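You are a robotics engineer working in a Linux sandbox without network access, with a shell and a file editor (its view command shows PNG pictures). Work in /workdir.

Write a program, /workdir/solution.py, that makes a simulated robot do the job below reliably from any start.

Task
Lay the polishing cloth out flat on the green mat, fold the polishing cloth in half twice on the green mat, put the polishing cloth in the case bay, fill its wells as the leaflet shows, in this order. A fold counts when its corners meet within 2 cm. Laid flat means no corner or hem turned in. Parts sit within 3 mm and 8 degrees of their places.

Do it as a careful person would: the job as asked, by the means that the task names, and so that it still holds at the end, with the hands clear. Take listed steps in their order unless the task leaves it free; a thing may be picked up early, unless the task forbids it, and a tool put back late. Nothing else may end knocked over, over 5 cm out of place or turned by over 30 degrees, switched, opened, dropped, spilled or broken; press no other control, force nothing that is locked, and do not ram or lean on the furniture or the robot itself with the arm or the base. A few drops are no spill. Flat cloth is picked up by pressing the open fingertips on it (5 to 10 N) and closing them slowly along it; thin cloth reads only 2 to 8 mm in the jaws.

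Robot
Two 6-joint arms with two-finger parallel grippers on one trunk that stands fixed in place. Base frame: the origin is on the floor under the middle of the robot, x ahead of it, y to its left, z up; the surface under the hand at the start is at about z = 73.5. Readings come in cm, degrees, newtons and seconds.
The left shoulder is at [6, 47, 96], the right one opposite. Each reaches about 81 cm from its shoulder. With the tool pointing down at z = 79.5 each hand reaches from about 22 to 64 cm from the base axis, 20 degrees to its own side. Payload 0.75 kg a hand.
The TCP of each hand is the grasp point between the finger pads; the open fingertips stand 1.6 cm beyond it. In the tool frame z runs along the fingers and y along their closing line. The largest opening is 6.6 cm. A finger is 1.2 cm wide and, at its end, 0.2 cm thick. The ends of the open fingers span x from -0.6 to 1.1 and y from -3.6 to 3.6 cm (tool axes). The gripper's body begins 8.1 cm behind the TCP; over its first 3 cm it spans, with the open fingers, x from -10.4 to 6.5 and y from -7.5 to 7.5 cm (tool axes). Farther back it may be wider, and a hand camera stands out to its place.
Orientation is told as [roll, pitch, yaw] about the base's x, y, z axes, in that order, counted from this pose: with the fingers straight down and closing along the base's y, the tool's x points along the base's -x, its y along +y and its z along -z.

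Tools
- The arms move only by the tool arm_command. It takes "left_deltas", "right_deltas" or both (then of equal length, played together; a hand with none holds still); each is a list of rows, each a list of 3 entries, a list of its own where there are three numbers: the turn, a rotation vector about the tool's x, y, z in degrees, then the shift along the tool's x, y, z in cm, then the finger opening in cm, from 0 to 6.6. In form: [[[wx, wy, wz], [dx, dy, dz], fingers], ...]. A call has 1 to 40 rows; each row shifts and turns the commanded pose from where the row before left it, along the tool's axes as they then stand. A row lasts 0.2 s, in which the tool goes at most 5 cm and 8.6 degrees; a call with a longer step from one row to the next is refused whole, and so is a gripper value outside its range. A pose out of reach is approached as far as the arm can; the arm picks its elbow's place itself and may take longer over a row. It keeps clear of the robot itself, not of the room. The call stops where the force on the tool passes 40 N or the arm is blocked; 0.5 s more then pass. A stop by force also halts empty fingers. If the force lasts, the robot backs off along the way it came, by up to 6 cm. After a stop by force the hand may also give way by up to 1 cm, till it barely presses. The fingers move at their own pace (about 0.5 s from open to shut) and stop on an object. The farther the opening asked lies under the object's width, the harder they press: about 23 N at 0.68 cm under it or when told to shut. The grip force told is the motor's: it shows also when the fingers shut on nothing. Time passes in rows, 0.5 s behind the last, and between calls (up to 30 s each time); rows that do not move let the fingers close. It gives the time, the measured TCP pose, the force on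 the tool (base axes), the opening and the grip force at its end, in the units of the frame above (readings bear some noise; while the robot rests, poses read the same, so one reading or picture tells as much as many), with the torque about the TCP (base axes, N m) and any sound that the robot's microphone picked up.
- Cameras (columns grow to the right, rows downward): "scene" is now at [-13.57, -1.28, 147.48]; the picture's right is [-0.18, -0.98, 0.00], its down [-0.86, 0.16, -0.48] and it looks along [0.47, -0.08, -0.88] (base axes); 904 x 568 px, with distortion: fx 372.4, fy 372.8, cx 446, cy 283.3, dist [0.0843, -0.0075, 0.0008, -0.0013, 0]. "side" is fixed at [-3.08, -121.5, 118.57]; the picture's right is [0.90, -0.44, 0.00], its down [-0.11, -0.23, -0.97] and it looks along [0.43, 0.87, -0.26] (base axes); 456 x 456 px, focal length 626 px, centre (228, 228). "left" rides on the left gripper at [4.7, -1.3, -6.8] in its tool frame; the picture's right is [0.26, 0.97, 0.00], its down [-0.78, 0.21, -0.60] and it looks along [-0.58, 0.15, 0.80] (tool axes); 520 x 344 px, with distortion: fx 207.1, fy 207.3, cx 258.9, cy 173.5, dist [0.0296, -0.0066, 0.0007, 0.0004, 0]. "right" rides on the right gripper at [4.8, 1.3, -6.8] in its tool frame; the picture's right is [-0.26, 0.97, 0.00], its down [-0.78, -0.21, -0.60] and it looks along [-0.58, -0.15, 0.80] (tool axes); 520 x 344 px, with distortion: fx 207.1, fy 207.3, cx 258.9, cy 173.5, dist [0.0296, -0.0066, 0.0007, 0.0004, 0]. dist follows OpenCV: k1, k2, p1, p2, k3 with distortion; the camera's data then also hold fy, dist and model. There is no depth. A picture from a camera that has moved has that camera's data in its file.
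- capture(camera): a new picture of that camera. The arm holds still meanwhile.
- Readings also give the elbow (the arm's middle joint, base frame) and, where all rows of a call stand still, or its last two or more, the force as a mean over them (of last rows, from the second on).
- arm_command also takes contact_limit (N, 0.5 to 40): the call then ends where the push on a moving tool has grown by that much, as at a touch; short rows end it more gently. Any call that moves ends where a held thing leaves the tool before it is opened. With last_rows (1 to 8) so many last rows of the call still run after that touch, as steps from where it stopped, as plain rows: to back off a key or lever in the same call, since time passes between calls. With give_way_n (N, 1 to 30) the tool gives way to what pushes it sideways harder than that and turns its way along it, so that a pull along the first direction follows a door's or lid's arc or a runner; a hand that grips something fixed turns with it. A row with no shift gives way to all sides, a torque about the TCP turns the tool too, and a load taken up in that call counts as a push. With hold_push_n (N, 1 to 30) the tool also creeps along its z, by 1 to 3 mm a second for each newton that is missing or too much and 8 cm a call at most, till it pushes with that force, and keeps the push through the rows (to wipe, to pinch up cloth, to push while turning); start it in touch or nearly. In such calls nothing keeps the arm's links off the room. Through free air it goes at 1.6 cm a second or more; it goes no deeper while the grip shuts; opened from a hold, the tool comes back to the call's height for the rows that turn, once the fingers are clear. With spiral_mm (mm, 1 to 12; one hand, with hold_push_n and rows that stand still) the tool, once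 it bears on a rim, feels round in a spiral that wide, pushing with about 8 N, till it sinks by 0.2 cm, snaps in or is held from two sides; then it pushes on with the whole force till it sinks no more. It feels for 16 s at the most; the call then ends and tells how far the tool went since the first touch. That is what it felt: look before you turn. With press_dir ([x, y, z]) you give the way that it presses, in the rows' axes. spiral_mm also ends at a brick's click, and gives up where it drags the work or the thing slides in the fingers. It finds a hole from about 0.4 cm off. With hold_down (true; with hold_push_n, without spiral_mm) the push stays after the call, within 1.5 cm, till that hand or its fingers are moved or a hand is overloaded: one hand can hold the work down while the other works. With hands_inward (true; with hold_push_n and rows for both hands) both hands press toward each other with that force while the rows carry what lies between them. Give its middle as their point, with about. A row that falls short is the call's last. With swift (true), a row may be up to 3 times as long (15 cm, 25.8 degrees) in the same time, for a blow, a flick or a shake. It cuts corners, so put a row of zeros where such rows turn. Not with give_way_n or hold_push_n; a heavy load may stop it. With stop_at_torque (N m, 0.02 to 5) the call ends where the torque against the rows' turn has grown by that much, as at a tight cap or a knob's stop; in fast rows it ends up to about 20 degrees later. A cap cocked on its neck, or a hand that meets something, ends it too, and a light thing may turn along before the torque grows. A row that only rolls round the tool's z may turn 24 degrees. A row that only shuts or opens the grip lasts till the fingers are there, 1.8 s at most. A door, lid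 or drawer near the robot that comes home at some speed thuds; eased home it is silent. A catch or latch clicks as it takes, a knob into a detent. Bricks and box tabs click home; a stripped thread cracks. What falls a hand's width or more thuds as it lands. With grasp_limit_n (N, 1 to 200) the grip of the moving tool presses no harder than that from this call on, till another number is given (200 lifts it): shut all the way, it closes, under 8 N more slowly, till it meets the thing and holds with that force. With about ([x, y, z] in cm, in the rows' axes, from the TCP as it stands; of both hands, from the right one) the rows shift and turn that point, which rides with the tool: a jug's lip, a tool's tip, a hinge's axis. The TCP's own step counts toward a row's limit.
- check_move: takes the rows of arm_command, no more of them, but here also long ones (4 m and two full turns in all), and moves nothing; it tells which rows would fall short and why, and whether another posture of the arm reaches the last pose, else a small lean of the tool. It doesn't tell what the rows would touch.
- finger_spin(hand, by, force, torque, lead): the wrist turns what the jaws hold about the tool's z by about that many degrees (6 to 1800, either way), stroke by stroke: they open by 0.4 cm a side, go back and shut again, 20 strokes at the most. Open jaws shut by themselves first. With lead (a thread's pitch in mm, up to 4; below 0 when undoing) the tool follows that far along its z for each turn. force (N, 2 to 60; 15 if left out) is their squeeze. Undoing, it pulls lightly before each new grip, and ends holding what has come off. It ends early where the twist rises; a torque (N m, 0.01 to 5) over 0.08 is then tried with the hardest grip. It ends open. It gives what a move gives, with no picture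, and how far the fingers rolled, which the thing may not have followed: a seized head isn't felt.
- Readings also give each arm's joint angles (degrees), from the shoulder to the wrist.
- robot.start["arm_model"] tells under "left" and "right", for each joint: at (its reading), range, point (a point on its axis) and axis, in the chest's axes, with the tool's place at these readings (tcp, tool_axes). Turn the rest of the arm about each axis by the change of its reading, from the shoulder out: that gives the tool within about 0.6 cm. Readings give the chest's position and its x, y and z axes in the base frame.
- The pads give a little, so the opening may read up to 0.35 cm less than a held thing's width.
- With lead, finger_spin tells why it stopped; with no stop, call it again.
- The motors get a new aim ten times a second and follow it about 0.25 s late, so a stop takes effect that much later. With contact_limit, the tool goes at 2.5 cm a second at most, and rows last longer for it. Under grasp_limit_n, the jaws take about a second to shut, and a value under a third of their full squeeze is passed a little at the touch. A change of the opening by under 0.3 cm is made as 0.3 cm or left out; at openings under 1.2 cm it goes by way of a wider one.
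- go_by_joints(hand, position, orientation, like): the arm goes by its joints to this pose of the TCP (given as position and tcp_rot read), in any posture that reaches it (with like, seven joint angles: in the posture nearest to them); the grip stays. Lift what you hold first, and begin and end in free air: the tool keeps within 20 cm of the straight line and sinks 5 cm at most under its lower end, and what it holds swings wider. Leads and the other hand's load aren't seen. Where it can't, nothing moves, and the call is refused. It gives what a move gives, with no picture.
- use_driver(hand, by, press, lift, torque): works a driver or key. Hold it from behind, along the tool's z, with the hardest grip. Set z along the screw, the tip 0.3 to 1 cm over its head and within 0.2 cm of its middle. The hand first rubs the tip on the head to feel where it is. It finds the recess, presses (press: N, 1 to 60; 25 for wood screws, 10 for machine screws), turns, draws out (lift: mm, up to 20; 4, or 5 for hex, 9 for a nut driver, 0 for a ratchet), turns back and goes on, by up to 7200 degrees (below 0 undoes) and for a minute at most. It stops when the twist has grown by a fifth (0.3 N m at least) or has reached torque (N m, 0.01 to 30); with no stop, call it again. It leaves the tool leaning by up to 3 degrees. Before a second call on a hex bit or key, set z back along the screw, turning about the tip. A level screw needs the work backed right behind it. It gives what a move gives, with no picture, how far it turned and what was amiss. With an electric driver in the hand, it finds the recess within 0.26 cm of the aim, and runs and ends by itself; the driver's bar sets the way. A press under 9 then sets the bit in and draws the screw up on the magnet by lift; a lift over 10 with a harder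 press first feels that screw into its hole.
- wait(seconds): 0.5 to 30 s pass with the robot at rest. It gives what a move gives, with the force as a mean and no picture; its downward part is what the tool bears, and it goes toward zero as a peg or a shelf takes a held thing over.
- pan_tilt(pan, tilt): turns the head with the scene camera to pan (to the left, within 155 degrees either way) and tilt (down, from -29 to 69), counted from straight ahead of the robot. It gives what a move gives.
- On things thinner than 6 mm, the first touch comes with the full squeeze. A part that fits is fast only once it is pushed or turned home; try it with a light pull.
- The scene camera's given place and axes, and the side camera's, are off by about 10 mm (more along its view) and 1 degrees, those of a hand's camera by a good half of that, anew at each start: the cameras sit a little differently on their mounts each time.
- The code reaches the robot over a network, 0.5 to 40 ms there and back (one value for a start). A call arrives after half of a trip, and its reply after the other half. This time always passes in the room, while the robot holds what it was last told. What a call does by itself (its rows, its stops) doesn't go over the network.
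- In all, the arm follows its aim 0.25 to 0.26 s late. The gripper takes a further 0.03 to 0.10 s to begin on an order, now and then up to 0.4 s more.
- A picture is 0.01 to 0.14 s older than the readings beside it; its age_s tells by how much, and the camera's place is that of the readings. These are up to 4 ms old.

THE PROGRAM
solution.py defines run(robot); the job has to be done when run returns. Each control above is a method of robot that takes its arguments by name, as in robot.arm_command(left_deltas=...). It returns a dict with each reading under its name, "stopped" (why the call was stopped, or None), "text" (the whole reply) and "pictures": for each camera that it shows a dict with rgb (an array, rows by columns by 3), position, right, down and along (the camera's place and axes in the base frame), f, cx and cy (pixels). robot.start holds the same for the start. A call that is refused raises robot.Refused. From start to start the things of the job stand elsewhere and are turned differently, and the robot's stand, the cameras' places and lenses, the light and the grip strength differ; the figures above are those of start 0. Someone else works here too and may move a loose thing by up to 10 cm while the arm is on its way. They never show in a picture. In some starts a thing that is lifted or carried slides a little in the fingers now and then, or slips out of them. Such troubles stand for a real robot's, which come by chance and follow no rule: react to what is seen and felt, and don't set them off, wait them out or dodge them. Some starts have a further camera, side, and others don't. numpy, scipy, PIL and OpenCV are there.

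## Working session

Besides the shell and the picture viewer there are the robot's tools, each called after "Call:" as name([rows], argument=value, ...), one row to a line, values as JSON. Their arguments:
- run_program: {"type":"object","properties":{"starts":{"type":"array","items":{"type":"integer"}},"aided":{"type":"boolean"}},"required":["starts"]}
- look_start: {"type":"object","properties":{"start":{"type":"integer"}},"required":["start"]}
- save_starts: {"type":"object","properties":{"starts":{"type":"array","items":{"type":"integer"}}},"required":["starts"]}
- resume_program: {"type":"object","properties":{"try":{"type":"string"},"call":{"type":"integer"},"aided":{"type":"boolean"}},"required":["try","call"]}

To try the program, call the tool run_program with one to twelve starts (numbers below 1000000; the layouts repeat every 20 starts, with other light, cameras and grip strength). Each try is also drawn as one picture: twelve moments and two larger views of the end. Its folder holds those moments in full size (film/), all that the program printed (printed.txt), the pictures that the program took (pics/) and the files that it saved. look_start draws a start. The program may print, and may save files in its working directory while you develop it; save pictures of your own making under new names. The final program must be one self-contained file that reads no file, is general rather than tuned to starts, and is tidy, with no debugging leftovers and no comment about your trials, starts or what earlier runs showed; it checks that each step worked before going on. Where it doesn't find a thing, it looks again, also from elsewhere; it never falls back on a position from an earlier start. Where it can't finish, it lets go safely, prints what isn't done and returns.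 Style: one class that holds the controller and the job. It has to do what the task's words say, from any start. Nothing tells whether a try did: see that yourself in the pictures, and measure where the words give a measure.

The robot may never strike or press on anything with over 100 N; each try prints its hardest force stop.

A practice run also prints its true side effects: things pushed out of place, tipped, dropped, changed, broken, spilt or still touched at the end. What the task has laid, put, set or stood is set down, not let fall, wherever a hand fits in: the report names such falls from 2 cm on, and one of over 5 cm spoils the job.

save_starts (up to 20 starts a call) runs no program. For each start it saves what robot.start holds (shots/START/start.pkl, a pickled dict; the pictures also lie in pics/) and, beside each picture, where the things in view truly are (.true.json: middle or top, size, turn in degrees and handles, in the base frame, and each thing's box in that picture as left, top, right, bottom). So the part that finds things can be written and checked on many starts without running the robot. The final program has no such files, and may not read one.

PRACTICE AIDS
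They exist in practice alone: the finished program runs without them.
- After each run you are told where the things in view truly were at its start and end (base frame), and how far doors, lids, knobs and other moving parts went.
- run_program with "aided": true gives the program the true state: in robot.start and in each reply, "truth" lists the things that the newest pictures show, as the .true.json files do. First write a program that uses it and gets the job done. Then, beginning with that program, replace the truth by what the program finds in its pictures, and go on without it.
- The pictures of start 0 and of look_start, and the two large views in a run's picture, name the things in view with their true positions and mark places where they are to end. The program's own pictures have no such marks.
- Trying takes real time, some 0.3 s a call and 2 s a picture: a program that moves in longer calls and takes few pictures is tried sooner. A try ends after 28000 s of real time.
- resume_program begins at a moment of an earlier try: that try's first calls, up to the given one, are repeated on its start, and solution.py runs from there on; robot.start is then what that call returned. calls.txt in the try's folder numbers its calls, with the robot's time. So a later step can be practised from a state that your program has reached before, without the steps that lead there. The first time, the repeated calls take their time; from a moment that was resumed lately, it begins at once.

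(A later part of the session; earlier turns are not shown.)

```bash
cd /workdir && cat tmp/exp_d.py; cat dev.py; cat src/40_cloth_hand.py
```

```text
import sys; sys.path.insert(0,'/workdir')
from dev import *
from dev import print
import traceback
class Timeout(Exception): pass
class X(Dev):
    LIMIT=720
    across=0
    def see_cloth(s):
        if s.robot.clock>s.LIMIT: raise Timeout()
        s.sight=super().see_cloth(); return s.sight
    def is_flat(s,sight,lenience=0):
        r=super().is_flat(sight,lenience)
        if r: report(s,'flat@%.0f'%s.robot.clock,sight)
        return r
    def trace(s,tag,hands):
        super().trace(tag,hands)
        if tag.startswith('hang '): s.span=tag.split()[1]
        if tag=='pinch': s.ops='/'.join('%.2f'%s.reading[h+'_opening'] for h in hands)
    def draw_out(s,sight): print('R draw'); return super().draw_out(sight)
    def open_strip(s,sight): print('R unfold-strip'); return super().open_strip(sight)
    def open_square(s,sight): s.ops='-'; super().open_square(sight); print('R unfold-square',s.ops,'@%.0f'%s.robot.clock)
    def lay_out(s,c,way): s.span='-'; r=super().lay_out(c,way); print('R',('AB'[int(r>0)] if r else 'AB'[int(way>0)]+'-fail')+'@%.0f%s/%s'%(s.robot.clock,'(b)' if r and r!=way else '',s.span)); return r
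    def spread_sides(s,sight): print('R spread'); return super().spread_sides(sight)
    def pull_corners(s,sight): print('R pull'); return super().pull_corners(sight)
    def attempt(s,step,*a):
        res=[]; s.ops='-'; n=step.__name__; limit,s.LIMIT=s.LIMIT,1e9 if n!='fold_once' else s.LIMIT
        r=super().attempt(lambda *x:res.append(step(*x)),*a); s.LIMIT=limit; c=s.corners()
        sp='' if c is None or n=='fold_once' or r is None or r['area']>330 else 'SP %.2f'%norm(c[:,None]-c[None]).max()
        print('R',n,res[0],s.ops,r and 'a%.0f %s'%(r['area'],np.round(r['sides'],1)),sp,'@%.0f #%d'%(s.robot.clock,s.k-1))
        if c is None or r is None: return r
        if n=='fold_once': c=c[np.argsort(c[:,1])]; print('fold1 gaps',norm(c[0]-c[1]).round(1),norm(c[2]-c[3]).round(1))
        if n=='fold_again' and res[0]: d=(c-c.mean(0))@turn(UP*s.across); print('square along',d[:,0].round(1),'out',d[:,1].round(1))
        return r
    def corners_meet(s):
        r=super().corners_meet(); save_pic(s,s.last_camera,'bay%02d'%s.k); print('R MEET',r); return r
    def release_part(s):
        super().release_part(); cam=s.look('right')
        pickle.dump((s.name,dict(cam,rgb=np.clip(cam['rgb'],0,255).astype(np.uint8)),{k:v for k,v in s.__dict__.items() if k not in('robot','last_camera','sight','scene_cam') and not callable(v)},s.robot.truth),open(f'rel_{len(glob.glob("rel_*.pkl")):02d}.pkl','wb'))
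    def fill_well(s,name):
        s.name=name; s.LIMIT=1e9; t=s.robot.clock; r=super().fill_well(name); s.park(); cam=s.snap(name)
        ts=[t for t in s.robot.truth or [] if t['name']==(name if 'filter' not in name else 'colour filter')]
        tt=min(ts,key=lambda t:norm((np.array(t['centre'])+s.offset()-s.seat(name))[:2])) if ts else None
        print('R part',name,r,'%.0fs'%(s.robot.clock-t),'true foot',tt and (tt['foot_top_z'][0],tt['tilt']))
        return r
class Y(X):
    def corners_meet(s): return super().corners_meet() and START%2==1 and s.robot.clock<420
def run(robot):
    s=Dev(robot); s.__class__=Y
    try: s.work()
    except Timeout: print('R timeout')
    except Exception: print(traceback.format_exc())
    finally: s.held=None; s.look_away()
import glob,sys,time,pickle
_src=''.join(open(f).read() for f in sorted(glob.glob('/workdir/src/[0-9]*.py')))
exec(compile(_src,'/workdir/tmp/all.py','exec'))
try: open('/workdir/tmp/all.py','w').write(_src)
except OSError: pass
np.set_printoptions(precision=2,suppress=True,linewidth=200)
def rpy(R): return Rotation.from_matrix(R@TOOL_DOWN).as_euler('xyz',degrees=True)
import builtins
def print(*a,**k):
    with open('log.txt','a') as f: builtins.print(*a,**k,file=f)
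class Spy:
    """Robot wrapper that keeps the truth and prints stops."""
    def __init__(s,robot):
        s.r=robot; s.start=robot.start; s.Refused=robot.Refused; s.truth=robot.start.get('truth'); s.n=0; s.clock=0
    def __getattr__(s,name):
        def call(**kw):
            r=getattr(s.r,name)(**kw); s.n+=1; s.clock=r.get('clock',s.clock)
            if name=='capture' and 'truth' in r: s.truth=r['truth']
            if r.get('stopped'): print(f'  [{s.n}] STOP',r['stopped'][:160])
            if name=='arm_command':
                for l in r['text'].split('\n'):
                    if not l.startswith(('left_','right_','clock','chest','head','left joints allow','right joints allow','truth','stops so far')) and not r.get('stopped') and l.strip(): print(f'  [{s.n}] TEXT',l[:250])
            return r
        return call
class Dev(Job):
    def __init__(s,robot):
        super().__init__(Spy(robot)); s.k=0
    def thing(s,name):
        for t in s.robot.truth or []:
            if t['name']==name: return t
    def show(s,h,tag=''):
        r=s.reading; p,R=s.pose(h); a,B=s.aim(h)
        print(f"[{s.robot.n}] {tag} t={r['clock']} {h} aim {a} {rpy(B).round()} off {p-a} F {r[h+'_ft_force']} op {r[h+'_opening']} gf {r[h+'_grip_force']}")
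    def offset(s):
        t=s.thing('green mat'); return s.mat-np.array(t['top']) if t else np.zeros(3)
    def corners(s):
        t=s.thing('polishing cloth'); return t and np.array(t['own_corners'])+s.offset()
    def topview(s,cam,x0=-26,x1=24,y0=-44,y1=46,res=0.125,z=73.8):
        X=np.stack(np.meshgrid(np.arange(x1,x0,-res)+s.mat[0],np.arange(y1,y0,-res)+s.mat[1],[z],indexing='ij'),-1)[:,:,0]
        im=np.clip(s.sample(cam['rgb'],s.project(cam,X)),0,255).astype(np.uint8)[...,::-1].copy()
        return im,lambda p:(int((s.mat[1]+y1-p[1])/res),int((s.mat[0]+x1-p[0])/res))
    def snap(s,tag,cam=None,marks=()):
        cam=cam or s.look('scene'); im,px=s.topview(cam); c=s.corners(); t=s.thing('polishing cloth')
        if c is not None:
            for i,p in enumerate(c): cv2.circle(im,px(p),2,(255,0,0),-1); cv2.putText(im,str(i),px(p),0,.5,(255,255,255))
            print(f'[{s.robot.n}] SNAP {s.k} {tag} t={s.robot.clock}',(c-s.mat).round(1).tolist(),'top',t['top_z'],'open',t['lies_open'])
        for p,d in marks: cv2.circle(im,px(p),5,(0,255,255) if d<1.2 else (0,0,255),1)
        cv2.putText(im,f'{s.k} {tag}',(3,16),0,.6,(0,255,255),2); cv2.imwrite(f'top_{s.k:02d}.png',im)
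        pickle.dump((tag,dict(cam,rgb=np.clip(cam['rgb'],0,255).astype(np.uint8)),s.mat,s.mat_axes,c,t),open(f'snap_{s.k:02d}.pkl','wb')); s.k+=1
        pickle.dump(({k:v for k,v in s.__dict__.items() if k not in('robot','scene_cam','last_camera') and not callable(v)},s.robot.n,s.robot.truth),open(f'state_{s.k-1:02d}.pkl','wb'))
        return cam
    @classmethod
    def restore(cls,robot,folder,k):
        s=cls.__new__(cls); d,n,t=pickle.load(open(f'/workdir/runs/{folder}/state_{k:02d}.pkl','rb')); s.__dict__.update(dict(dict(places={},seated=[],case=None,case_axes=np.eye(3),held=None,lean=0,lowest_at=None,true_corner=False),**d)); s.robot=Spy(robot); s.robot.n=n; s.robot.truth=t
        for h in HANDS:
            if norm(s.pose(h)[0]-s.aim(h)[0])>3: s.command[h]=s.read_tcp(h)
        return s
    def setup(s):
        s.park(); assert s.calibrate_head()
        for h in HANDS: assert s.calibrate_arm(h); print(h,s.mount[h][0]-s.told_mount[h][0],[e for _,e in s.arm_errors[h]])
        print('mat',s.mat,rotvec(s.mat_axes),'offset',s.offset(),'head',s.head_error,s.gains)
    def side(s,tag):
        try: cv2.imwrite(f'side_{tag}.png',np.asarray(s.robot.capture(camera='side')['pictures']['side']['rgb'])[...,::-1])
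        except Exception as e: pass
    def trace(s,tag,hands):
        r=s.reading
        print(f"[{s.robot.n}] {tag} t={r['clock']}",*[f"| {h[0]} at {(s.pose(h)[0]-s.mat).round(1)} lag {(s.aim(h)[0]-s.pose(h)[0]).round(1)} yaw {yaw_of(s.pose(h)[1]):.0f} lean {np.degrees(np.arccos(-s.pose(h)[1][2,2])):.0f} F {r[h+'_ft_force']} op {r[h+'_opening']} gf {r[h+'_grip_force']}" for h in hands])
        if tag in ('hang',): s.side(f'{s.robot.n:03d}')
    def scene_views(s):
        for cam in super().scene_views():
            s.scene_cam=cam; yield cam
    def see_cloth(s):
        r=super().see_cloth(); cam=s.scene_cam
        s.snap('see',cam,[(k['tip'],s.corner_doubt(k)) for k in r['corners']] if r else ())
        if r: print('    area %.0f sides %.1f %.1f over %.1f'%(r['area'],*r['sides'],s.overhang(r)),*[f"| {(k['tip']-s.mat)[:2].round(1)} y{k['yaw']:.0f} a{k['angle']:.0f} b{k['blunt']:.1f} r{k['runs'][0]:.0f},{k['runs'][1]:.0f} d{s.corner_doubt(k):.1f}" for k in r['corners'][:4]])
        return r
    def shot(s,h,tag,centre=None,half=55,zoom=3):
        """Upright close-up from a hand's camera, saved as cu_NN.png."""
        cam=s.look(h); c=s.project(cam,s.pose(h)[0] if centre is None else centre)
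        im=cv2.getRectSubPix(np.clip(255*(cam['rgb']/255)**0.7,0,255).astype(np.uint8),(2*half,2*half),tuple(np.clip(c,0,519).astype(float)))[::-1,::-1,::-1]
        im=cv2.resize(im,(250,250),interpolation=cv2.INTER_CUBIC); cv2.putText(im,tag,(3,14),0,.45,(0,255,255))
        cv2.imwrite(f'cu_{len(glob.glob("cu_*.png")):02d}.png',im)
    def look_away(s):
        s.park(); s.robot.pan_tilt(pan=150,tilt=-20)
def variant():
    import os
    n=len(glob.glob('/workdir/tmp/var_*')); open(f'/workdir/tmp/var_{n}','w').close(); return n
def near(cs,p): return min(cs,key=lambda k:norm((k['tip']-p)[:2]))
def view(s,name,tag,centre,half=14):
    """Crop of half cm round a point from any camera, saved as a close-up."""
    cam=s.camera_of(s.robot.capture(camera=name)['pictures'][name]) if name=='side' else s.look(name)
    c=s.project(cam,centre); n=int(cam['lens'][0,0]*half/((centre-cam['at'])@cam['axes'][:,2]))
    im=cv2.getRectSubPix(np.clip(255*(cam['rgb']/255)**0.8,0,255).astype(np.uint8),(2*n,2*n),tuple(c.astype(float)))[...,::-1]
    if name in HANDS: im=im[::-1,::-1]
    im=cv2.resize(im,(250,250),interpolation=cv2.INTER_CUBIC); cv2.putText(im,tag,(3,14),0,.45,(0,255,255))
    cv2.imwrite(f'cu_{len(glob.glob("cu_*.png")):02d}.png',im)
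def spread(s):
    c=s.corners(); print('SPREAD 3d %.2f 2d %.2f'%(norm(c[:,None]-c[None]).max(),norm((c[:,None]-c[None])[...,:2]).max()))
def truth(s):
    s.robot.capture(camera='scene'); return s.corners()
def save_pic(s,cam,tag):
    pickle.dump((dict(cam,rgb=np.clip(cam['rgb'],0,255).astype(np.uint8)),s.mat,s.mat_axes,s.corners(),s.reading[cam['name']+'_opening'] if cam['name'] in HANDS else 0),open(f'pic_{tag}.pkl','wb'))
def _debug(s,name,tag):
    cam=s.last_camera; im=np.clip(255*(cam['rgb']/255)**0.8,0,255).astype(np.uint8)[...,::-1].copy(); im=cv2.resize(im,None,fx=2,fy=2,interpolation=cv2.INTER_CUBIC)
    dot=lambda P,c:[cv2.circle(im,tuple((q*2+.5).round().astype(int).tolist()),0,c,-1) for q in np.clip(s.project(cam,P),-9,999)]
    for e in s.case_edges(cam): dot(e[0],(0,255,255))
    p,R=s.pose_behind(cam); f,a=p+R@s.held[0],R@s.held[1]; ring=np.array([turn(a*t)@unit(np.cross(a,vec(1,0,0))) for t in range(0,360,10)])
    for z,r,_ in PARTS[name].get("rings",((0,1.2,0),(8.8,.2,0))): dot(f+a*z+ring*r,(255,0,255))
    im=im[::-1,::-1][190:,330:730].copy(); cv2.putText(im,name+' '+tag,(3,14),0,.5,(0,255,255)); cv2.imwrite(f'cu_{len(glob.glob("cu_*.png")):02d}.png',im)
    pickle.dump((name,tag,dict(cam,rgb=np.clip(cam['rgb'],0,255).astype(np.uint8)),{k:v for k,v in s.__dict__.items() if k not in('robot','last_camera','scene_cam') and not callable(v)}),open(f'dbg_{len(glob.glob("dbg_*.pkl")):02d}.pkl','wb'))
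Dev.debug=_debug
def parts_truth(s):
    s.robot.capture(camera='scene'); c=s.thing('optics care case')
    print('case',c and (c['centre'],c['yaw']),*[(t['name'][:7],(np.array(t['centre'])-(c['centre'] if c else 0))[:2].round(1).tolist(),t['foot_top_z'][0],t['tilt']) for t in s.robot.truth if t['name'] in ('lens spray','dust blower','swab tube','dusting brush','grease pot','colour filter')])
def jac(s,h):
    m=s.robot.start['arm_model'][h]; q=np.array(s.reading[h+'_joint angles'])-m['at']; R=np.eye(3); t=np.zeros(3); cols=[]; p=s.read_tcp(h)[0]-s.robot.start['chest position']
    for i in range(7):
        a=R@np.array(m['axis'][i],float); o=R@np.array(m['point'][i],float)+t
        if i!=2: cols.append(np.r_[np.cross(a,p-o)*np.pi/180,a])
        D=turn(a*q[i]); R=D@R; t=D@(t-o)+o
    return np.array(cols).T
_play=Job.play
def play(s,rows,**o):
    r=_play(s,rows,**o)
    if getattr(s,'jlog',None) is not None:
        h='right'; p,R=s.read_tcp(h); c,C=s.command[h]; J=jac(s,h)
        s.jlog.append((s.robot.n,np.array(s.reading[h+'_joint angles'])[[0,1,3,4,5,6]],np.linalg.solve(J,np.r_[c-p,rotvec(C@R.T)]),J,p,R,s.reading[h+'_ft_force']))
    return r
Dev.play=play
import os
START=int(os.getcwd().split('start')[-1]) if 'start' in os.getcwd() else int(os.environ.get('START',0))
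def report(s,tag,sight):
    c=s.corners(); c=c[np.argsort([heading(p-c.mean(0))%360 for p in c])]
    print('R',tag,'a%.0f'%sight['area'],'lnrf',norm(np.roll(c,-1,0)-c).round(1),'diag',norm(c[:2]-c[2:]).round(1),'z',(c[:,2]-MAT_Z).round(1),'top %.1f'%(s.thing('polishing cloth')['top_z']-MAT_Z),'over %.1f'%s.overhang(sight),'#%d'%(s.k-1))
def hems(s,tag=''):
    c=s.corners(); c=c[np.argsort([wrap(heading(p-c.mean(0))+45) for p in c])]
    print('HEMS',tag,'near right far left',norm(np.roll(c,-1,0)-c).round(1),'z',(c[:,2]-MAT_Z).round(1),'x',(c[:,0]-s.mat[0]).round(1))
def strip_report(s,sight):
    c=s.corners(); c=c[np.argsort(c[:,1])]; out=[]
    for pair in (c[2:],c[:2]):
        lo,hi=pair[np.argsort(pair[:,2])]; out.append((hi-lo).round(1))
    print('R fold1 top-lower left',out[0],'right',out[1],'hem',(c.mean(0)-s.mat).round(1),'sides',np.round(sight['sides'],1),'#%d'%(s.k-1))
def square_report(s,across):
    c=s.corners(); d=(c-c.mean(0))@turn(UP*across)
    print('R square along',d[:,0].round(1),'out',d[:,1].round(1),'z',(c[:,2]-MAT_Z).round(1),'SPREAD %.2f'%norm(c[:,None]-c[None]).max(),'#%d'%(s.k-1))

    # ----------------------------------------------------- handling the cloth

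    def surface(self, point):
        if np.abs((point - self.bay()) @ self.case_axes)[:2].max() < 10:
            return FLOOR_Z
        return MAT_Z if np.abs((point - self.mat) @ self.mat_axes)[:2].max() < MAT / 2 else TABLE_Z

    def corner_spot(self, hand, corner, inset, skew=0):
        """Where and how to pinch a corner with level fingertips, best across its middle line; or None."""
        point = corner["tip"] + toward(corner["yaw"]) * inset
        point = at_height(point, self.surface(point))
        x, y, _ = (corner["tip"] - self.mat) @ self.mat_axes
        if x < 0.7 - TABLE_EDGE or y > TABLE_END - 0.7:
            return None
        out = self.bearing(hand, point)
        options = []
        for change in range(-180, 180, 10):
            yaw = corner["yaw"] + skew + change
            if abs(wrap(yaw - out)) > 130:
                continue
            way = np.sign(np.cos(np.radians(yaw - out)))
            for lean in range(0, 39 if way > 0 else 31, 2):
                if self.reaches(hand, point - UP * 1.2, tool_axes(yaw, lean * way)):
                    if min(self.clearance(point, tool_axes(yaw, lean * way), opening) for opening in (1, OPEN)) > 0.8:
                        options.append((lean / 2 + abs(wrap(change, 180)) + abs(wrap(yaw - out)) / 20, yaw, lean * way))
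                    break
        return (point, tool_axes(*min(options)[1:])) if options else None

    def pressing_step(self, hand, point):
        """How far the command sinks for a few newtons more; the arm is softer farther out."""
        return np.clip(0.45 * (norm((point - self.shoulder[hand])[:2]) / 50) ** 2, 0.18, 0.45)

    def press(self, points, force, rise=9):
        """Sink the fingertips from just over {hand: point} till the force has risen and reads force, friction included."""
        free = {h: self.reading[h + "_ft_force"][2] for h in points}
        steps = {h: self.pressing_step(h, points[h]) for h in points}
        sunk = dict.fromkeys(points, 0)
        while steps:
            before, way = {h: self.pose(h)[0] - points[h] for h in steps}, {}
            for h, off in before.items():
                step = steps[h] * (1.6 if off[2] > 0.9 and self.reading[h + "_ft_force"][2] - free[h] < 5 else 1)
                sunk[h] += step
                way[h] = (self.aim(h)[0] - UP * step - at_height(off, 0) * 0.6 * (off[2] > 0.6), self.aim(h)[1], None)
            self.play(self.route([way]))
            for h, off in before.items():
                read, height = self.reading[h + "_ft_force"][2], self.pose(h)[0][2] - points[h][2]
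                stalled = off[2] - height < steps[h] / 2
                if read > max(force, free[h] + rise * (1 + 0.55 * (not stalled) + 0.8 * (height > 0.55))) or sunk[h] > 3.2:
                    del steps[h]

    def touch_down(self, spots, force=11):
        """Bring the fingertips down on {hand: (point, axes)} and press them on."""
        sinking, free = dict(spots), None
        for height in (3.2, 2.4, 1.8, 1.3):
            self.steer({h: (point + UP * height, axes) for h, (point, axes) in sinking.items()})
            free = free or {h: self.reading[h + "_ft_force"][2] for h in spots}
            sinking = {h: spot for h, spot in sinking.items() if self.reading[h + "_ft_force"][2] - free[h] < 16}
            if not sinking:
                return
        self.press({h: point for h, (point, _) in sinking.items()}, force)

    def slide(self, goals):
        """Slide the pressing fingertips over the table to {hand: point}."""
        starts = {h: (self.pose(h)[0], *self.aim(h)) for h in goals}
        ways = {h: at_height(goals[h] - starts[h][0], 0) for h in goals}
        log = []
        for _ in range(30):
            rests = {h: at_height(goals[h] - self.pose(h)[0], 0) for h in goals}
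            rests = {h: rest for h, rest in rests.items() if rest @ unit(ways[h]) > 0.15}
            log.append("/".join("%.1f,%.0f" % (norm(rest), self.reading[h + "_ft_force"][2]) for h, rest in rests.items()))
            if not rests:
                break
            most = max(map(norm, rests.values()))
            share, way = np.clip(0.7, 0.3 / most, 3 / most), {}
            for h, rest in rests.items():
                start, aimed, axes = starts[h]
                gone = at_height(self.pose(h)[0] - start, 0)
                drift = gone - unit(ways[h]) * (gone @ unit(ways[h]))
                point = at_height(self.aim(h)[0] + rest * share - drift * 0.5, self.pose(h)[0][2] + aimed[2] - start[2])
                way[h] = (point, axes, None)
            if not self.play(self.route([way], 1)):
                break
        self.trace("slid " + " ".join(log), goals)

    def lift_off(self, *hands):
        """Take the sideways push off the pressing fingertips, then lift them."""
        ends = {h: (self.pose(h)[0], *self.aim(h)) for h in hands}
        self.play(self.route([{h: (at_height(end, aimed[2]), axes, None) for h, (end, aimed, axes) in ends.items()},
                              {h: (end + UP * 3.5, axes, None) for h, (end, _, axes) in ends.items()}], 0.9))

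    def peek(self, tag):
        pass

    def holds_all(self):
        return all(map(self.holds, HANDS))

    def correct_touch(self, spots, tolerance):
        """Set pressing fingertips down anew where they have missed {hand: (point, axes)}."""
        for _ in range(2):
            misses = {h: at_height(spots[h][0] - self.pose(h)[0], 0) for h in spots}
            aims = {h: self.aim(h) for h in spots if norm(misses[h]) > tolerance}
            self.trace("miss %s" % [m[:2].round(2) for m in misses.values()], [])
            if not aims:
                return
            self.play(self.route([{h: (point + misses[h] * share + UP * lift, axes, None) for h, (point, axes) in aims.items()}
                                  for share, lift in ((0, 2.6), (1, 2.6), (1, 0))], 0.7))

    def pinch(self, spots, force, tolerance=0.6):
        """Press the open fingers on {hand: (point, axes)}, shut them and lift a little; True if all hold."""
        self.touch_down(spots, force)
        self.correct_touch(spots, tolerance)
        light = {h: point for h, (point, _) in spots.items() if self.reading[h + "_ft_force"][2] < force - 1}
        self.press(light, force, 0)
        self.trace("down off %s" % [(self.pose(h)[0] - spots[h][0]).round(2) for h in spots], spots)
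        self.peek("down")
        if any(norm(self.pose(h)[0] - spots[h][0]) > 3.5 for h in spots):
            self.lift_off(*spots)
            return False
        eased = {h: (self.aim(h)[0] + UP * 0.6 * self.pressing_step(h, spots[h][0]), self.aim(h)[1], 0) for h in spots}
        if not self.play(self.route([eased, eased])):
            self.press({h: point for h, (point, _) in spots.items()}, force)
            self.grip({h: [0, 0] for h in spots})
        self.play(self.route([{h: (point + UP * 2.6, axes, 0) for h, (point, axes) in spots.items()}], 0.8))
        self.grip({h: [0] for h in spots})
        self.trace("pinch", spots)
        self.peek("up")
        return all(map(self.holds, spots))

    def corner_spots(self, corners, inset, skew=0):
        """Spots for pinching {hand: corner} with the grippers clear of each other, or None."""
        spots = {h: self.corner_spot(h, corner, inset, skew) for h, corner in corners.items()}
        if None in spots.values():
            return None
        return spots if self.hands_apart(*(spots.get(h, self.pose(h)) for h in HANDS)) > 2 else None

    def take_corners(self, told, inset=INSET):
        """Pinch {hand: corner} and lift them a little; False if one cannot be had.

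        Close to its tip a pinch takes all layers of a corner, farther in only the top one. A hand's camera can
        mistake a raised fold for the corner, so every other try goes by the place told where the two differ much.
        """
        self.tried = self.tried[-6:] + [c["tip"] for c in told.values()]
        doubts, corners = {h: self.own_doubt(told[h]) for h in told}, told
        for more, skew, wary in ((0, 0, False), (0.3, 0, True), (0.5, 40, False), (0.8, -40, True)):
            spots = self.corner_spots(corners, inset + more, skew)
            if spots is None:
                return False
            self.approach({h: (point + UP * 4.5, axes) for h, (point, axes) in spots.items()}, OPEN)
            corners = {h: self.corner_from_hand(h, told[h]) for h in corners}
            if None in corners.values():
                return False
            corners = {h: told[h] if wary and norm(c["tip"] - told[h]["tip"]) > 1.8 else c for h, c in corners.items()}
            spots = self.corner_spots(corners, inset + more, skew) or spots
            for h in spots:
                self.grip_turn[h] = yaw_of(spots[h][1]) - corners[h]["yaw"]
                self.grip_doubt[h] = min(self.own_doubt(corners[h]), doubts[h])
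            self.approach({h: (point + UP * 4, axes) for h, (point, axes) in spots.items()}, 4.6 + 2 * more)
            if self.pinch(spots, 12.5):
                return True
            corners = {h: corners[h] for h in corners if not self.holds(h)}
        return False

    def held_station(self, hand, point, inward, least=0):
        """The station at which the held corner's middle line points inward, as far as the wrist turns."""
        yaw, out = self.station(hand)[1], self.bearing(hand, point)
        return point, np.clip(yaw + wrap(inward + self.grip_turn[hand] - yaw), out - 140, out + 140), least

    def let_go(self, *hands, opening=5.5, away=0):
        """Open the fingers, shift them by away and lift them off the cloth."""
        self.let_go_at = [(self.pose(h)[0], self.grip_doubt[h]) for h in hands if self.holds(h)]
        self.grip({h: np.minimum([2, 4, 5.5, 5.5], opening) for h in hands})
        aims = {h: self.aim(h) for h in hands}
        self.play(self.route([{h: (point + away + UP * z, axes, None) for h, (point, axes) in aims.items()}
                              for z in (0, 5.5)], 1.7))

    def put_down(self):
        """Lower whatever the hands still hold of the cloth onto the mat, and let go."""
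        holding = list(filter(self.holds, HANDS))
        if any(p[2] > MAT_Z + 6 or p[0] < self.mat[0] - TABLE_EDGE + 2 for p, _ in map(self.pose, holding)):
            holding = holding[:1]
            self.grip({OTHER[holding[0]]: [3, OPEN, OPEN]})
            self.park(OTHER[holding[0]])
            self.drag(holding[0], True)
        if holding:
            self.play(self.route([{h: (at_height(self.aim(h)[0], MAT_Z + 0.5), self.aim(h)[1], None) for h in holding}], 1.5))
            self.let_go(*holding)

    def hand_gap(self):
        return norm(self.pose("left")[0] - self.pose("right")[0])

    def draw_taut(self, stations_at, span, most, lag):
        """Part the hands till the cloth between them holds them back by lag; gives the span that it allows."""
        while span < most and self.carry([stations_at(span)], 1) and span - self.hand_gap() < lag and self.holds_all():
            span += 0.7 if span - self.hand_gap() > lag - 0.7 or 26 < span < 33 else 1.3
        return self.hand_gap() - 0.3

    def trace(self, tag, hands):
        pass
```

```bash
cd /workdir && python3 - <<'E'
import glob,cv2,numpy as np
rows=[]
for r in ['700','702','704','706','707','710','711','716','718','719']:
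    fs=sorted(glob.glob(f'runs/111_start{r}/cu_*.png'))[:3]
    ims=[cv2.resize(cv2.imread(f),(250,250)) for f in fs]
    rows.append(np.hstack(ims))
cv2.imwrite('tmp/m.png',np.vstack([np.hstack(rows[i:i+2]) for i in range(0,10,2)]))
E
```

```text
(no output)
```

View /workdir/tmp/m.png

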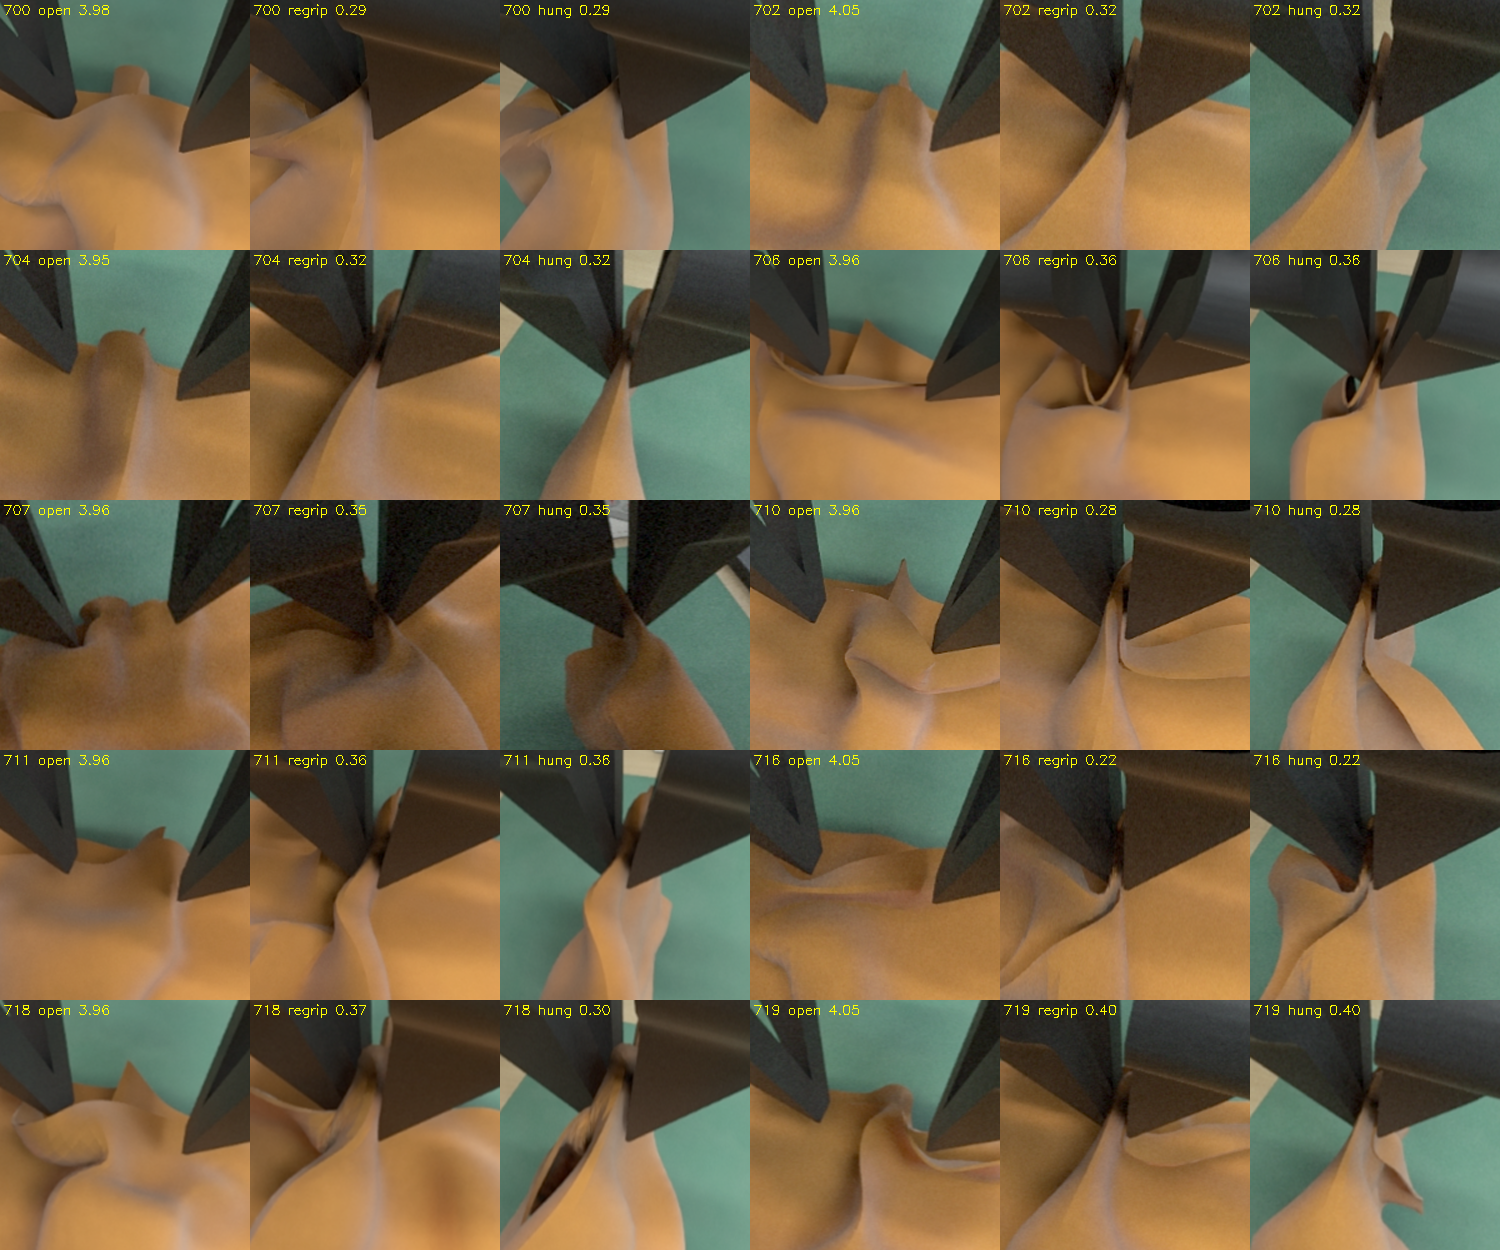

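```bash
cd /workdir && for d in src_079 src_086 src_090 src_093 src_095 src_096 src_102 src_104; do echo "== $d: $(grep -h 'def ' $d/50_fold.py | sed 's/ *def //; s/(.*//' | tr '\n' ' ')"; done; ls runs | sed 's/_start.*//' | uniq -c | tr '\n' ' '
```

```text
== src_079: level_spot look_placed edge_middle ridge_stations edge_near ridge_path strip_spots fold_once path cost slide_back take_strip hover fold_again path cost stow_cloth 
== src_086: level_spot look_placed edge_middle ridge_stations edge_near ridge_path strip_spots fold_once path cost take_strip fold_again poses path cost stow_cloth 
== src_090: level_spot look_placed edge_middle ridge_stations edge_near ridge_path strip_spots fold_once path cost take_strip hover fold_again poses path cost stow_cloth 
== src_093: level_spot look_placed edge_middle ridge_stations edge_near ridge_path strip_spots fold_once path cost take_strip hover fold_again poses path cost stow_cloth 
== src_095: level_spot look_placed edge_middle ridge_stations edge_near ridge_path strip_spots fold_once path cost take_strip hover fold_again poses possible path cost stow_cloth 
== src_096: level_spot look_placed edge_middle ridge_stations edge_near ridge_path strip_spots fold_once path cost take_strip hover fold_again poses possible path cost stow_cloth 
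== src_102: level_spot look_placed edge_middle ridge_stations edge_near ridge_path strip_spots fold_once path cost take_strip hover fold_again poses possible path cost stow_cloth 
== src_104: level_spot look_placed edge_middle ridge_stations edge_near bare_band ridge_path strip_spots take_sides fold_once path cost take_strip hover take_square fold_again poses possible path cost stow_cloth 
      1 002       1 003       1 004       6 005       2 006       4 007       3 008       1 009       1 010       3 011       1 012       3 013       1 014       1 015       1 016       1 017       1 018       1 019       1 020       1 021       1 022       1 023       1 024       1 025       1 026       1 027       1 028       1 029       1 030       1 031       1 032       1 033       1 034       1 035       1 036       1 037       1 038       1 039       1 040       1 041       1 042       1 043       1 044       1 045       1 046       1 047       1 048       1 049       1 050       1 051       1 052       1 053       1 054       1 055       1 056       1 057       1 058       1 059       1 060       1 061       1 062       1 063       1 064       1 065       1 066       3 067       1 068       7 069       1 070       1 071       1 072       1 073       1 074       1 075       1 076       6 077       8 078       6 079       8 080       8 081       1 082       1 083       1 084       1 085       1 086       1 087       1 088       1 089       1 090       1 091       1 092      12 093       1 094      12 095      12 096       1 097       1 098       1 099       1 100       1 101      12 102      12 103      12 104      12 105      12 106      12 107      12 108      12 109      12 110      12 111 
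```

```bash
cd /workdir && cat src_079/50_fold.py
```

```text
    # --------------------------------------------------------------- folding

    def level_spot(self, hand, point, yaw, least=0, skew=0, margin=2.4):
        """A pose on the mat with level fingertips, or None.

        It leans along its yaw as the reach needs, and turns up to skew away from the shoulder where that helps.
        """
        options = []
        for change in np.arange(0, skew + 1, 10):
            turned = yaw + change * np.sign(wrap(self.bearing(hand, point) - yaw))
            for lean in range(least, 43, 2):
                spot = at_height(point, MAT_Z + 0.1 + 0.49 * np.sin(np.radians(lean))), tool_axes(turned, lean)
                if self.reaches(hand, spot[0] - UP * 1.2, spot[1], margin):
                    if self.clearance(*spot, 4.8) > 0.6:
                        options.append((lean + change, spot))
                    break
        return min(options, key=lambda option: option[0])[1] if options else None

    def look_placed(self, hand):
        """A hand's picture, with the arm's error learnt anew from the mat's edges in it."""
        camera = self.look(hand)
        change, seen = self.fit_camera(camera, self.mat_edges(), (12, 5, 2), vec(0.5, 0.5, 0.4, 1.5, 1.5, 1.5))
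        if np.sort(seen.reshape(4, -1).sum(1))[1] >= 5:
            self.note_arm_error(hand, camera["read"], self.pose_behind(self.moved(camera, change)))
        return self.mounted(camera, self.true_pose(hand, *camera["read"]))

    def edge_middle(self, camera, middle, inward, slack_ahead=0.5):
        """The middle of a full-length edge of the cloth, as this camera shows it near middle; or None.

        What the edge lacks of its length lies in waves; slack_ahead is their share beyond the middle.
        """
        outline = self.cloth_outline(camera)
        if outline is None:
            return None
        along = np.cross(UP, inward)
        along *= np.sign(along[0])
        u, v = ((outline[0][outline[1]] - middle) @ axis for axis in (along, inward))
        near = v[(abs(u) < 3) & (abs(v) < 3)]
        if len(near) < 8:
            return None
        v = v - np.median(near)
        ends = [u[(abs(u - end * CLOTH / 2) < 3) & (v > 1.2) & (v < 4.5)] for end in (1, -1)]
        if min(len(end) for end in ends) < 6:
            return None
        far, close = (np.median(end) for end in ends)
        self.trace("edge %.2f" % (far - close), [])
        slack = max(0, CLOTH + 0.2 - (far - close))
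        return middle + along * ((far + close) / 2 + slack * (slack_ahead - 0.5)) + inward * np.median(near)

    def ridge_stations(self, centre, across, span, height, least=0):
        """Both hands facing each other on a ridge that runs from right to left with the heading across."""
        return {h: self.held_station(h, at_height(centre + toward(across) * SIDE[h] * span / 2, MAT_Z + height),
                                     across + 90 + 90 * SIDE[h], least) for h in HANDS}

    def edge_near(self, camera, point, inward):
        """The point moved along inward onto the cloth's edge, as this camera shows it; or None."""
        outline = self.cloth_outline(camera, point)
        if outline is None:
            return None
        u, v = ((outline[0][outline[1]] - point) @ axis for axis in (np.cross(UP, inward), inward))
        near = v[(abs(u) < 3) & (abs(v) < 2.5)]
        return point + inward * np.median(near) if len(near) >= 8 else None

    def ridge_path(self, end, across, span, way, least):
        """The stations that hang a doubled cloth up by its ridge, swing it out and lay it, the ridge at end."""
        return [self.ridge_stations(end - toward(way) * back, across, span, height, least)
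                for back, height in ((13, 17), (19, 15.5), (11, 8.3), (5, 3.5), (0, 1.2))]

    def strip_spots(self, hem, fold):
        """Where the hands take the once folded cloth: the left one at the hems, the right one near the fold."""
        across = unit(hem - fold)
        left = self.level_spot("left", hem, heading(across), 10, 0, 1.7)
        if left is None:
            return None
        least = min(42, 2 * round(lean_of(left[1]) / 2) + (14 if lean_of(left[1]) < 13 else 16))
        right = self.level_spot("right", fold + across * 2.1, heading(across), least, 50, 1.7)
        return right and {"left": left, "right": right}

    def fold_once(self, sight):
        """Lift the flat cloth by the middles of its side hems and lay it down doubled; True if it was laid."""
        middles = {h: (self.box_corner(sight, 45 * SIDE[h])["tip"] + self.box_corner(sight, 135 * SIDE[h])["tip"]) / 2
                   for h in HANDS}
        across = unit(middles["left"] - middles["right"])
        inward = {h: -across * SIDE[h] for h in HANDS}
        self.approach({h: (p + UP * 14, self.leaning(h, p + UP * 14, heading(inward[h]))) for h, p in middles.items()}, OPEN)
        spots = {}
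        for h in HANDS:
            middle = self.edge_middle(self.look_placed(h), middles[h], inward[h], 0.1)
            self.trace("middle %s %s" % (middles[h] - self.mat, middle is not None and middle - self.mat), [])
            spots[h] = None if middle is None else self.level_spot(h, middle + inward[h] * 1.1, heading(inward[h]), 0, 30)
            if spots[h] is None:
                return False
            self.grip_turn[h] = 0
        self.approach({h: (point + UP * 4, axes) for h, (point, axes) in spots.items()}, 4.8)
        if not self.pinch(spots):
            return False
        span, centre = self.hand_gap(), (spots["left"][0] + spots["right"][0]) / 2

        def path(end, span):
            stations = self.ridge_path(end, 90, span, 180, 20)
            return stations[:-1] + [self.ridge_stations(end, 90, span, 1.0)]

        def cost(end):
            spots = self.strip_spots(end + vec(14.6, 0, 0), end - vec(0.6, 0, 0))
            if spots is None:
                return 200
            effort = lean_of(spots["left"][1]) + lean_of(spots["right"][1]) / 2 + abs(yaw_of(spots["right"][1]))
            off = abs(end[1] - self.mat[1])
            brink = max(0, self.mat[0] - 16.8 - end[0]) * 5 + max(0, off - 3) * 8
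            return effort + off + brink + 40 * max(0, 1 - self.room_along(path(end, span + 0.5)))

        end = min((vec(max(self.mat[0] - x, 32), self.mat[1] + y, MAT_Z) for x in (16.8, 17.8)
                   for y in (-3.6, -3, -2, -1, 0, 1, 2, 3, 3.6)), key=cost)
        self.trace("strip at %s cost %.0f" % (end - self.mat, cost(end)), [])
        if not self.carry([self.ridge_stations(centre, heading(across), span, z) for z in (8, 17)] + path(end, span)[:1], 1.7):
            return False
        span = self.draw_taut(lambda span: path(end, span)[0], span, span + 6, 1.9)
        if not (all(self.holds_cloth(h) for h in HANDS) and self.carry(path(end, span)[1:], 3.5)):
            return False
        self.trace("laid", HANDS)
        self.let_go(*HANDS)
        return True

    def slide_back(self, hand, spot, shift):
        """Press the open fingertips on the top layer and slide it by shift."""
        point, axes = spot
        self.touch_down({hand: spot})
        start, way = self.pose(hand)[0], unit(shift)
        for _ in range(12):
            gone = at_height(self.pose(hand)[0] - start, 0)
            rest = norm(shift) - gone @ way
            if rest < 0.15:
                break
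            drift = gone - way * (gone @ way)
            self.move(hand, self.aim(hand)[0] + way * np.clip(rest, 0.3, 0.8) - drift * 1.5, step=0.4)
        end = self.pose(hand)[0]
        self.trace("slid %s" % (end - start), [])
        self.play(self.route([{hand: (at_height(end, self.aim(hand)[0][2]), axes, None)},
                              {hand: (end + UP * 3.5, axes, None)}], 0.8))

    def take_strip(self, sight):
        """Pinch the once folded cloth across its middle; True if both hands hold it."""
        hem, fold = ((self.box_corner(sight, way)["tip"] + self.box_corner(sight, -way)["tip"]) / 2 for way in (45, 135))
        across = unit(hem - fold)
        spots = self.strip_spots(hem, fold)
        if spots is None:
            return False

        def hover(left, right):
            return {h: (place, spots[h][1], 4.6) for h, place in (("left", left), ("right", right))}

        self.approach({h: place[:2] for h, place in hover(hem + UP * 12 - across * 3, fold + UP * 12 - across * 7).items()}, OPEN)
        hem = self.edge_near(self.look_placed("left"), hem, across)
        fold = self.edge_near(self.look_placed("right"), fold, across)
        if hem is None or fold is None:
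            return False
        self.play(self.route([hover(hem + UP * 4.5 - across * 1.6, fold + UP * 10 - across * 7)], 3))
        self.slide_back("left", (spots["left"][0] + across * ((hem - spots["left"][0]) @ across - 1.6), spots["left"][1]),
                        -across * self.SLIDE)
        self.play(self.route([hover(hem + UP * 4, fold + UP * 4), {"left": (None, None, None)}], 3))
        hem, fold = self.edge_near(self.look("left"), hem, across), self.edge_near(self.look("right"), fold, across)
        spots = None if hem is None or fold is None else self.strip_spots(hem - across * self.INSET, fold)
        if spots is None:
            return False
        self.grip_turn = {"left": 180, "right": 0}
        return self.pinch(spots)

    SLIDE, INSET = 1.4, 0.0

    def fold_again(self, sight):
        """Lift the once folded cloth across its middle and lay it down with the new fold toward the case."""
        if not self.take_strip(sight):
            return False
        span = self.hand_gap() - 0.2

        def path(end, across):
            return [dict(station, left=station["left"][:2] + (0,))
                    for station in self.ridge_path(end, across, span, across - 90, 25)]

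        def cost(place):
            end, across = place
            square = np.array([end + toward(across) * side + toward(across + 90) * back
                               for side in (-8.7, 6.7) for back in (-0.5, 15.2)])
            if np.abs((square - self.mat) @ self.mat_axes)[:, :2].max() > MAT / 2 - 0.2:
                return np.inf
            spot = self.level_spot("right", end - toward(across), across, 0, 10)
            room = -99 if spot is None else self.room_along(path(end, across))
            lean = 50 if room < -9 else lean_of(self.leaning("left", *path(end, across)[-1]["left"]))
            return (lean + (lean_of(spot[1]) if spot else 0) / 2) / 3 + across / 10 - (end - self.mat) @ vec(0.6, 0.2, 0) + 40 * max(0, 1 - room)

        places = [(self.on_mat(x, y), across) for x in (-3.5, -2, -0.5) for y in range(-13, 3) for across in (30, 45)
                  if abs(self.mat[1] + y - 3) < 6]
        end, across = min(places, key=cost)
        self.trace("square at %s %d cost %.0f" % (end - self.mat, across, cost((end, across))), [])
        lifted = self.play(self.route([{h: (self.aim(h)[0] + UP * 14, self.aim(h)[1], None) for h in HANDS}], 1.5))
        if not (lifted and self.carry(path(end, across)[:1], 1.5) and self.carry(path(end, across)[1:], 3)):
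            return False
        self.trace("laid", HANDS)
        self.let_go(*HANDS, opening=2)
        self.fold_heading = across - 90
        return True

    def stow_cloth(self, sight):
        """Pinch the folded cloth's last fold and draw it over the case's rim into the bay."""
        if not (self.survey() and self.place_by_case()):
            return False
        hand, bay = "right", self.in_case(*BAY[:2])
        case_error = self.arm_errors[hand][-1]
        ends = [self.box_corner(sight, self.fold_heading + way)["tip"] for way in (45, -45)]
        middle, yaw = (ends[0] + ends[1]) / 2, heading(ends[0] - ends[1])
        inward = toward(yaw + 90)
        spot = self.level_spot(hand, middle + inward * 0.7, yaw, 0, 10)
        if spot is None:
            return False
        self.approach({hand: (middle + UP * 7, spot[1])}, OPEN)
        for bite in (2.0, 2.4, 2.8):
            middle = self.edge_near(self.look_placed(hand), middle, inward)
            spot = None if middle is None else self.level_spot(hand, middle + inward * (bite - 0.6) / 2, yaw, 0, 10)
            if spot is None:
                return False
            self.approach({hand: (spot[0] + UP * 4.5, spot[1])}, bite + 0.6)
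            if self.pinch({hand: spot}):
                break
            self.approach({hand: (middle + UP * 7, spot[1])}, OPEN)
        else:
            return False
        self.grip_turn[hand] = yaw_of(spot[1]) - heading(inward)
        self.arm_errors[hand].append(case_error)
        tail, stations = middle + inward * 11, []
        for x, y, z in ((4.5, 14, 4.5), (3.5, 7, 4.5), (1.8, 0, 4.5), (1.2, -4, 3), (1, -6.8, 2)):
            point = at_height(bay + vec(x, y, 0), MAT_Z + z)
            while self.leaning(hand, point - UP, None) is None or lean_of(self.leaning(hand, point - UP, None)) > 40:
                point = point - toward(self.bearing(hand, point)) * 0.5
            tail = point + unit(at_height(tail - point, 0)) * 11
            stations.append({hand: self.held_station(hand, point, heading(tail - point))})
        if not self.carry(stations, 1.5):
            return False
        self.steer({hand: (point, self.aim(hand)[1])})
        self.trace("laid", [hand])
        self.let_go(hand, opening=3)
        return True
```

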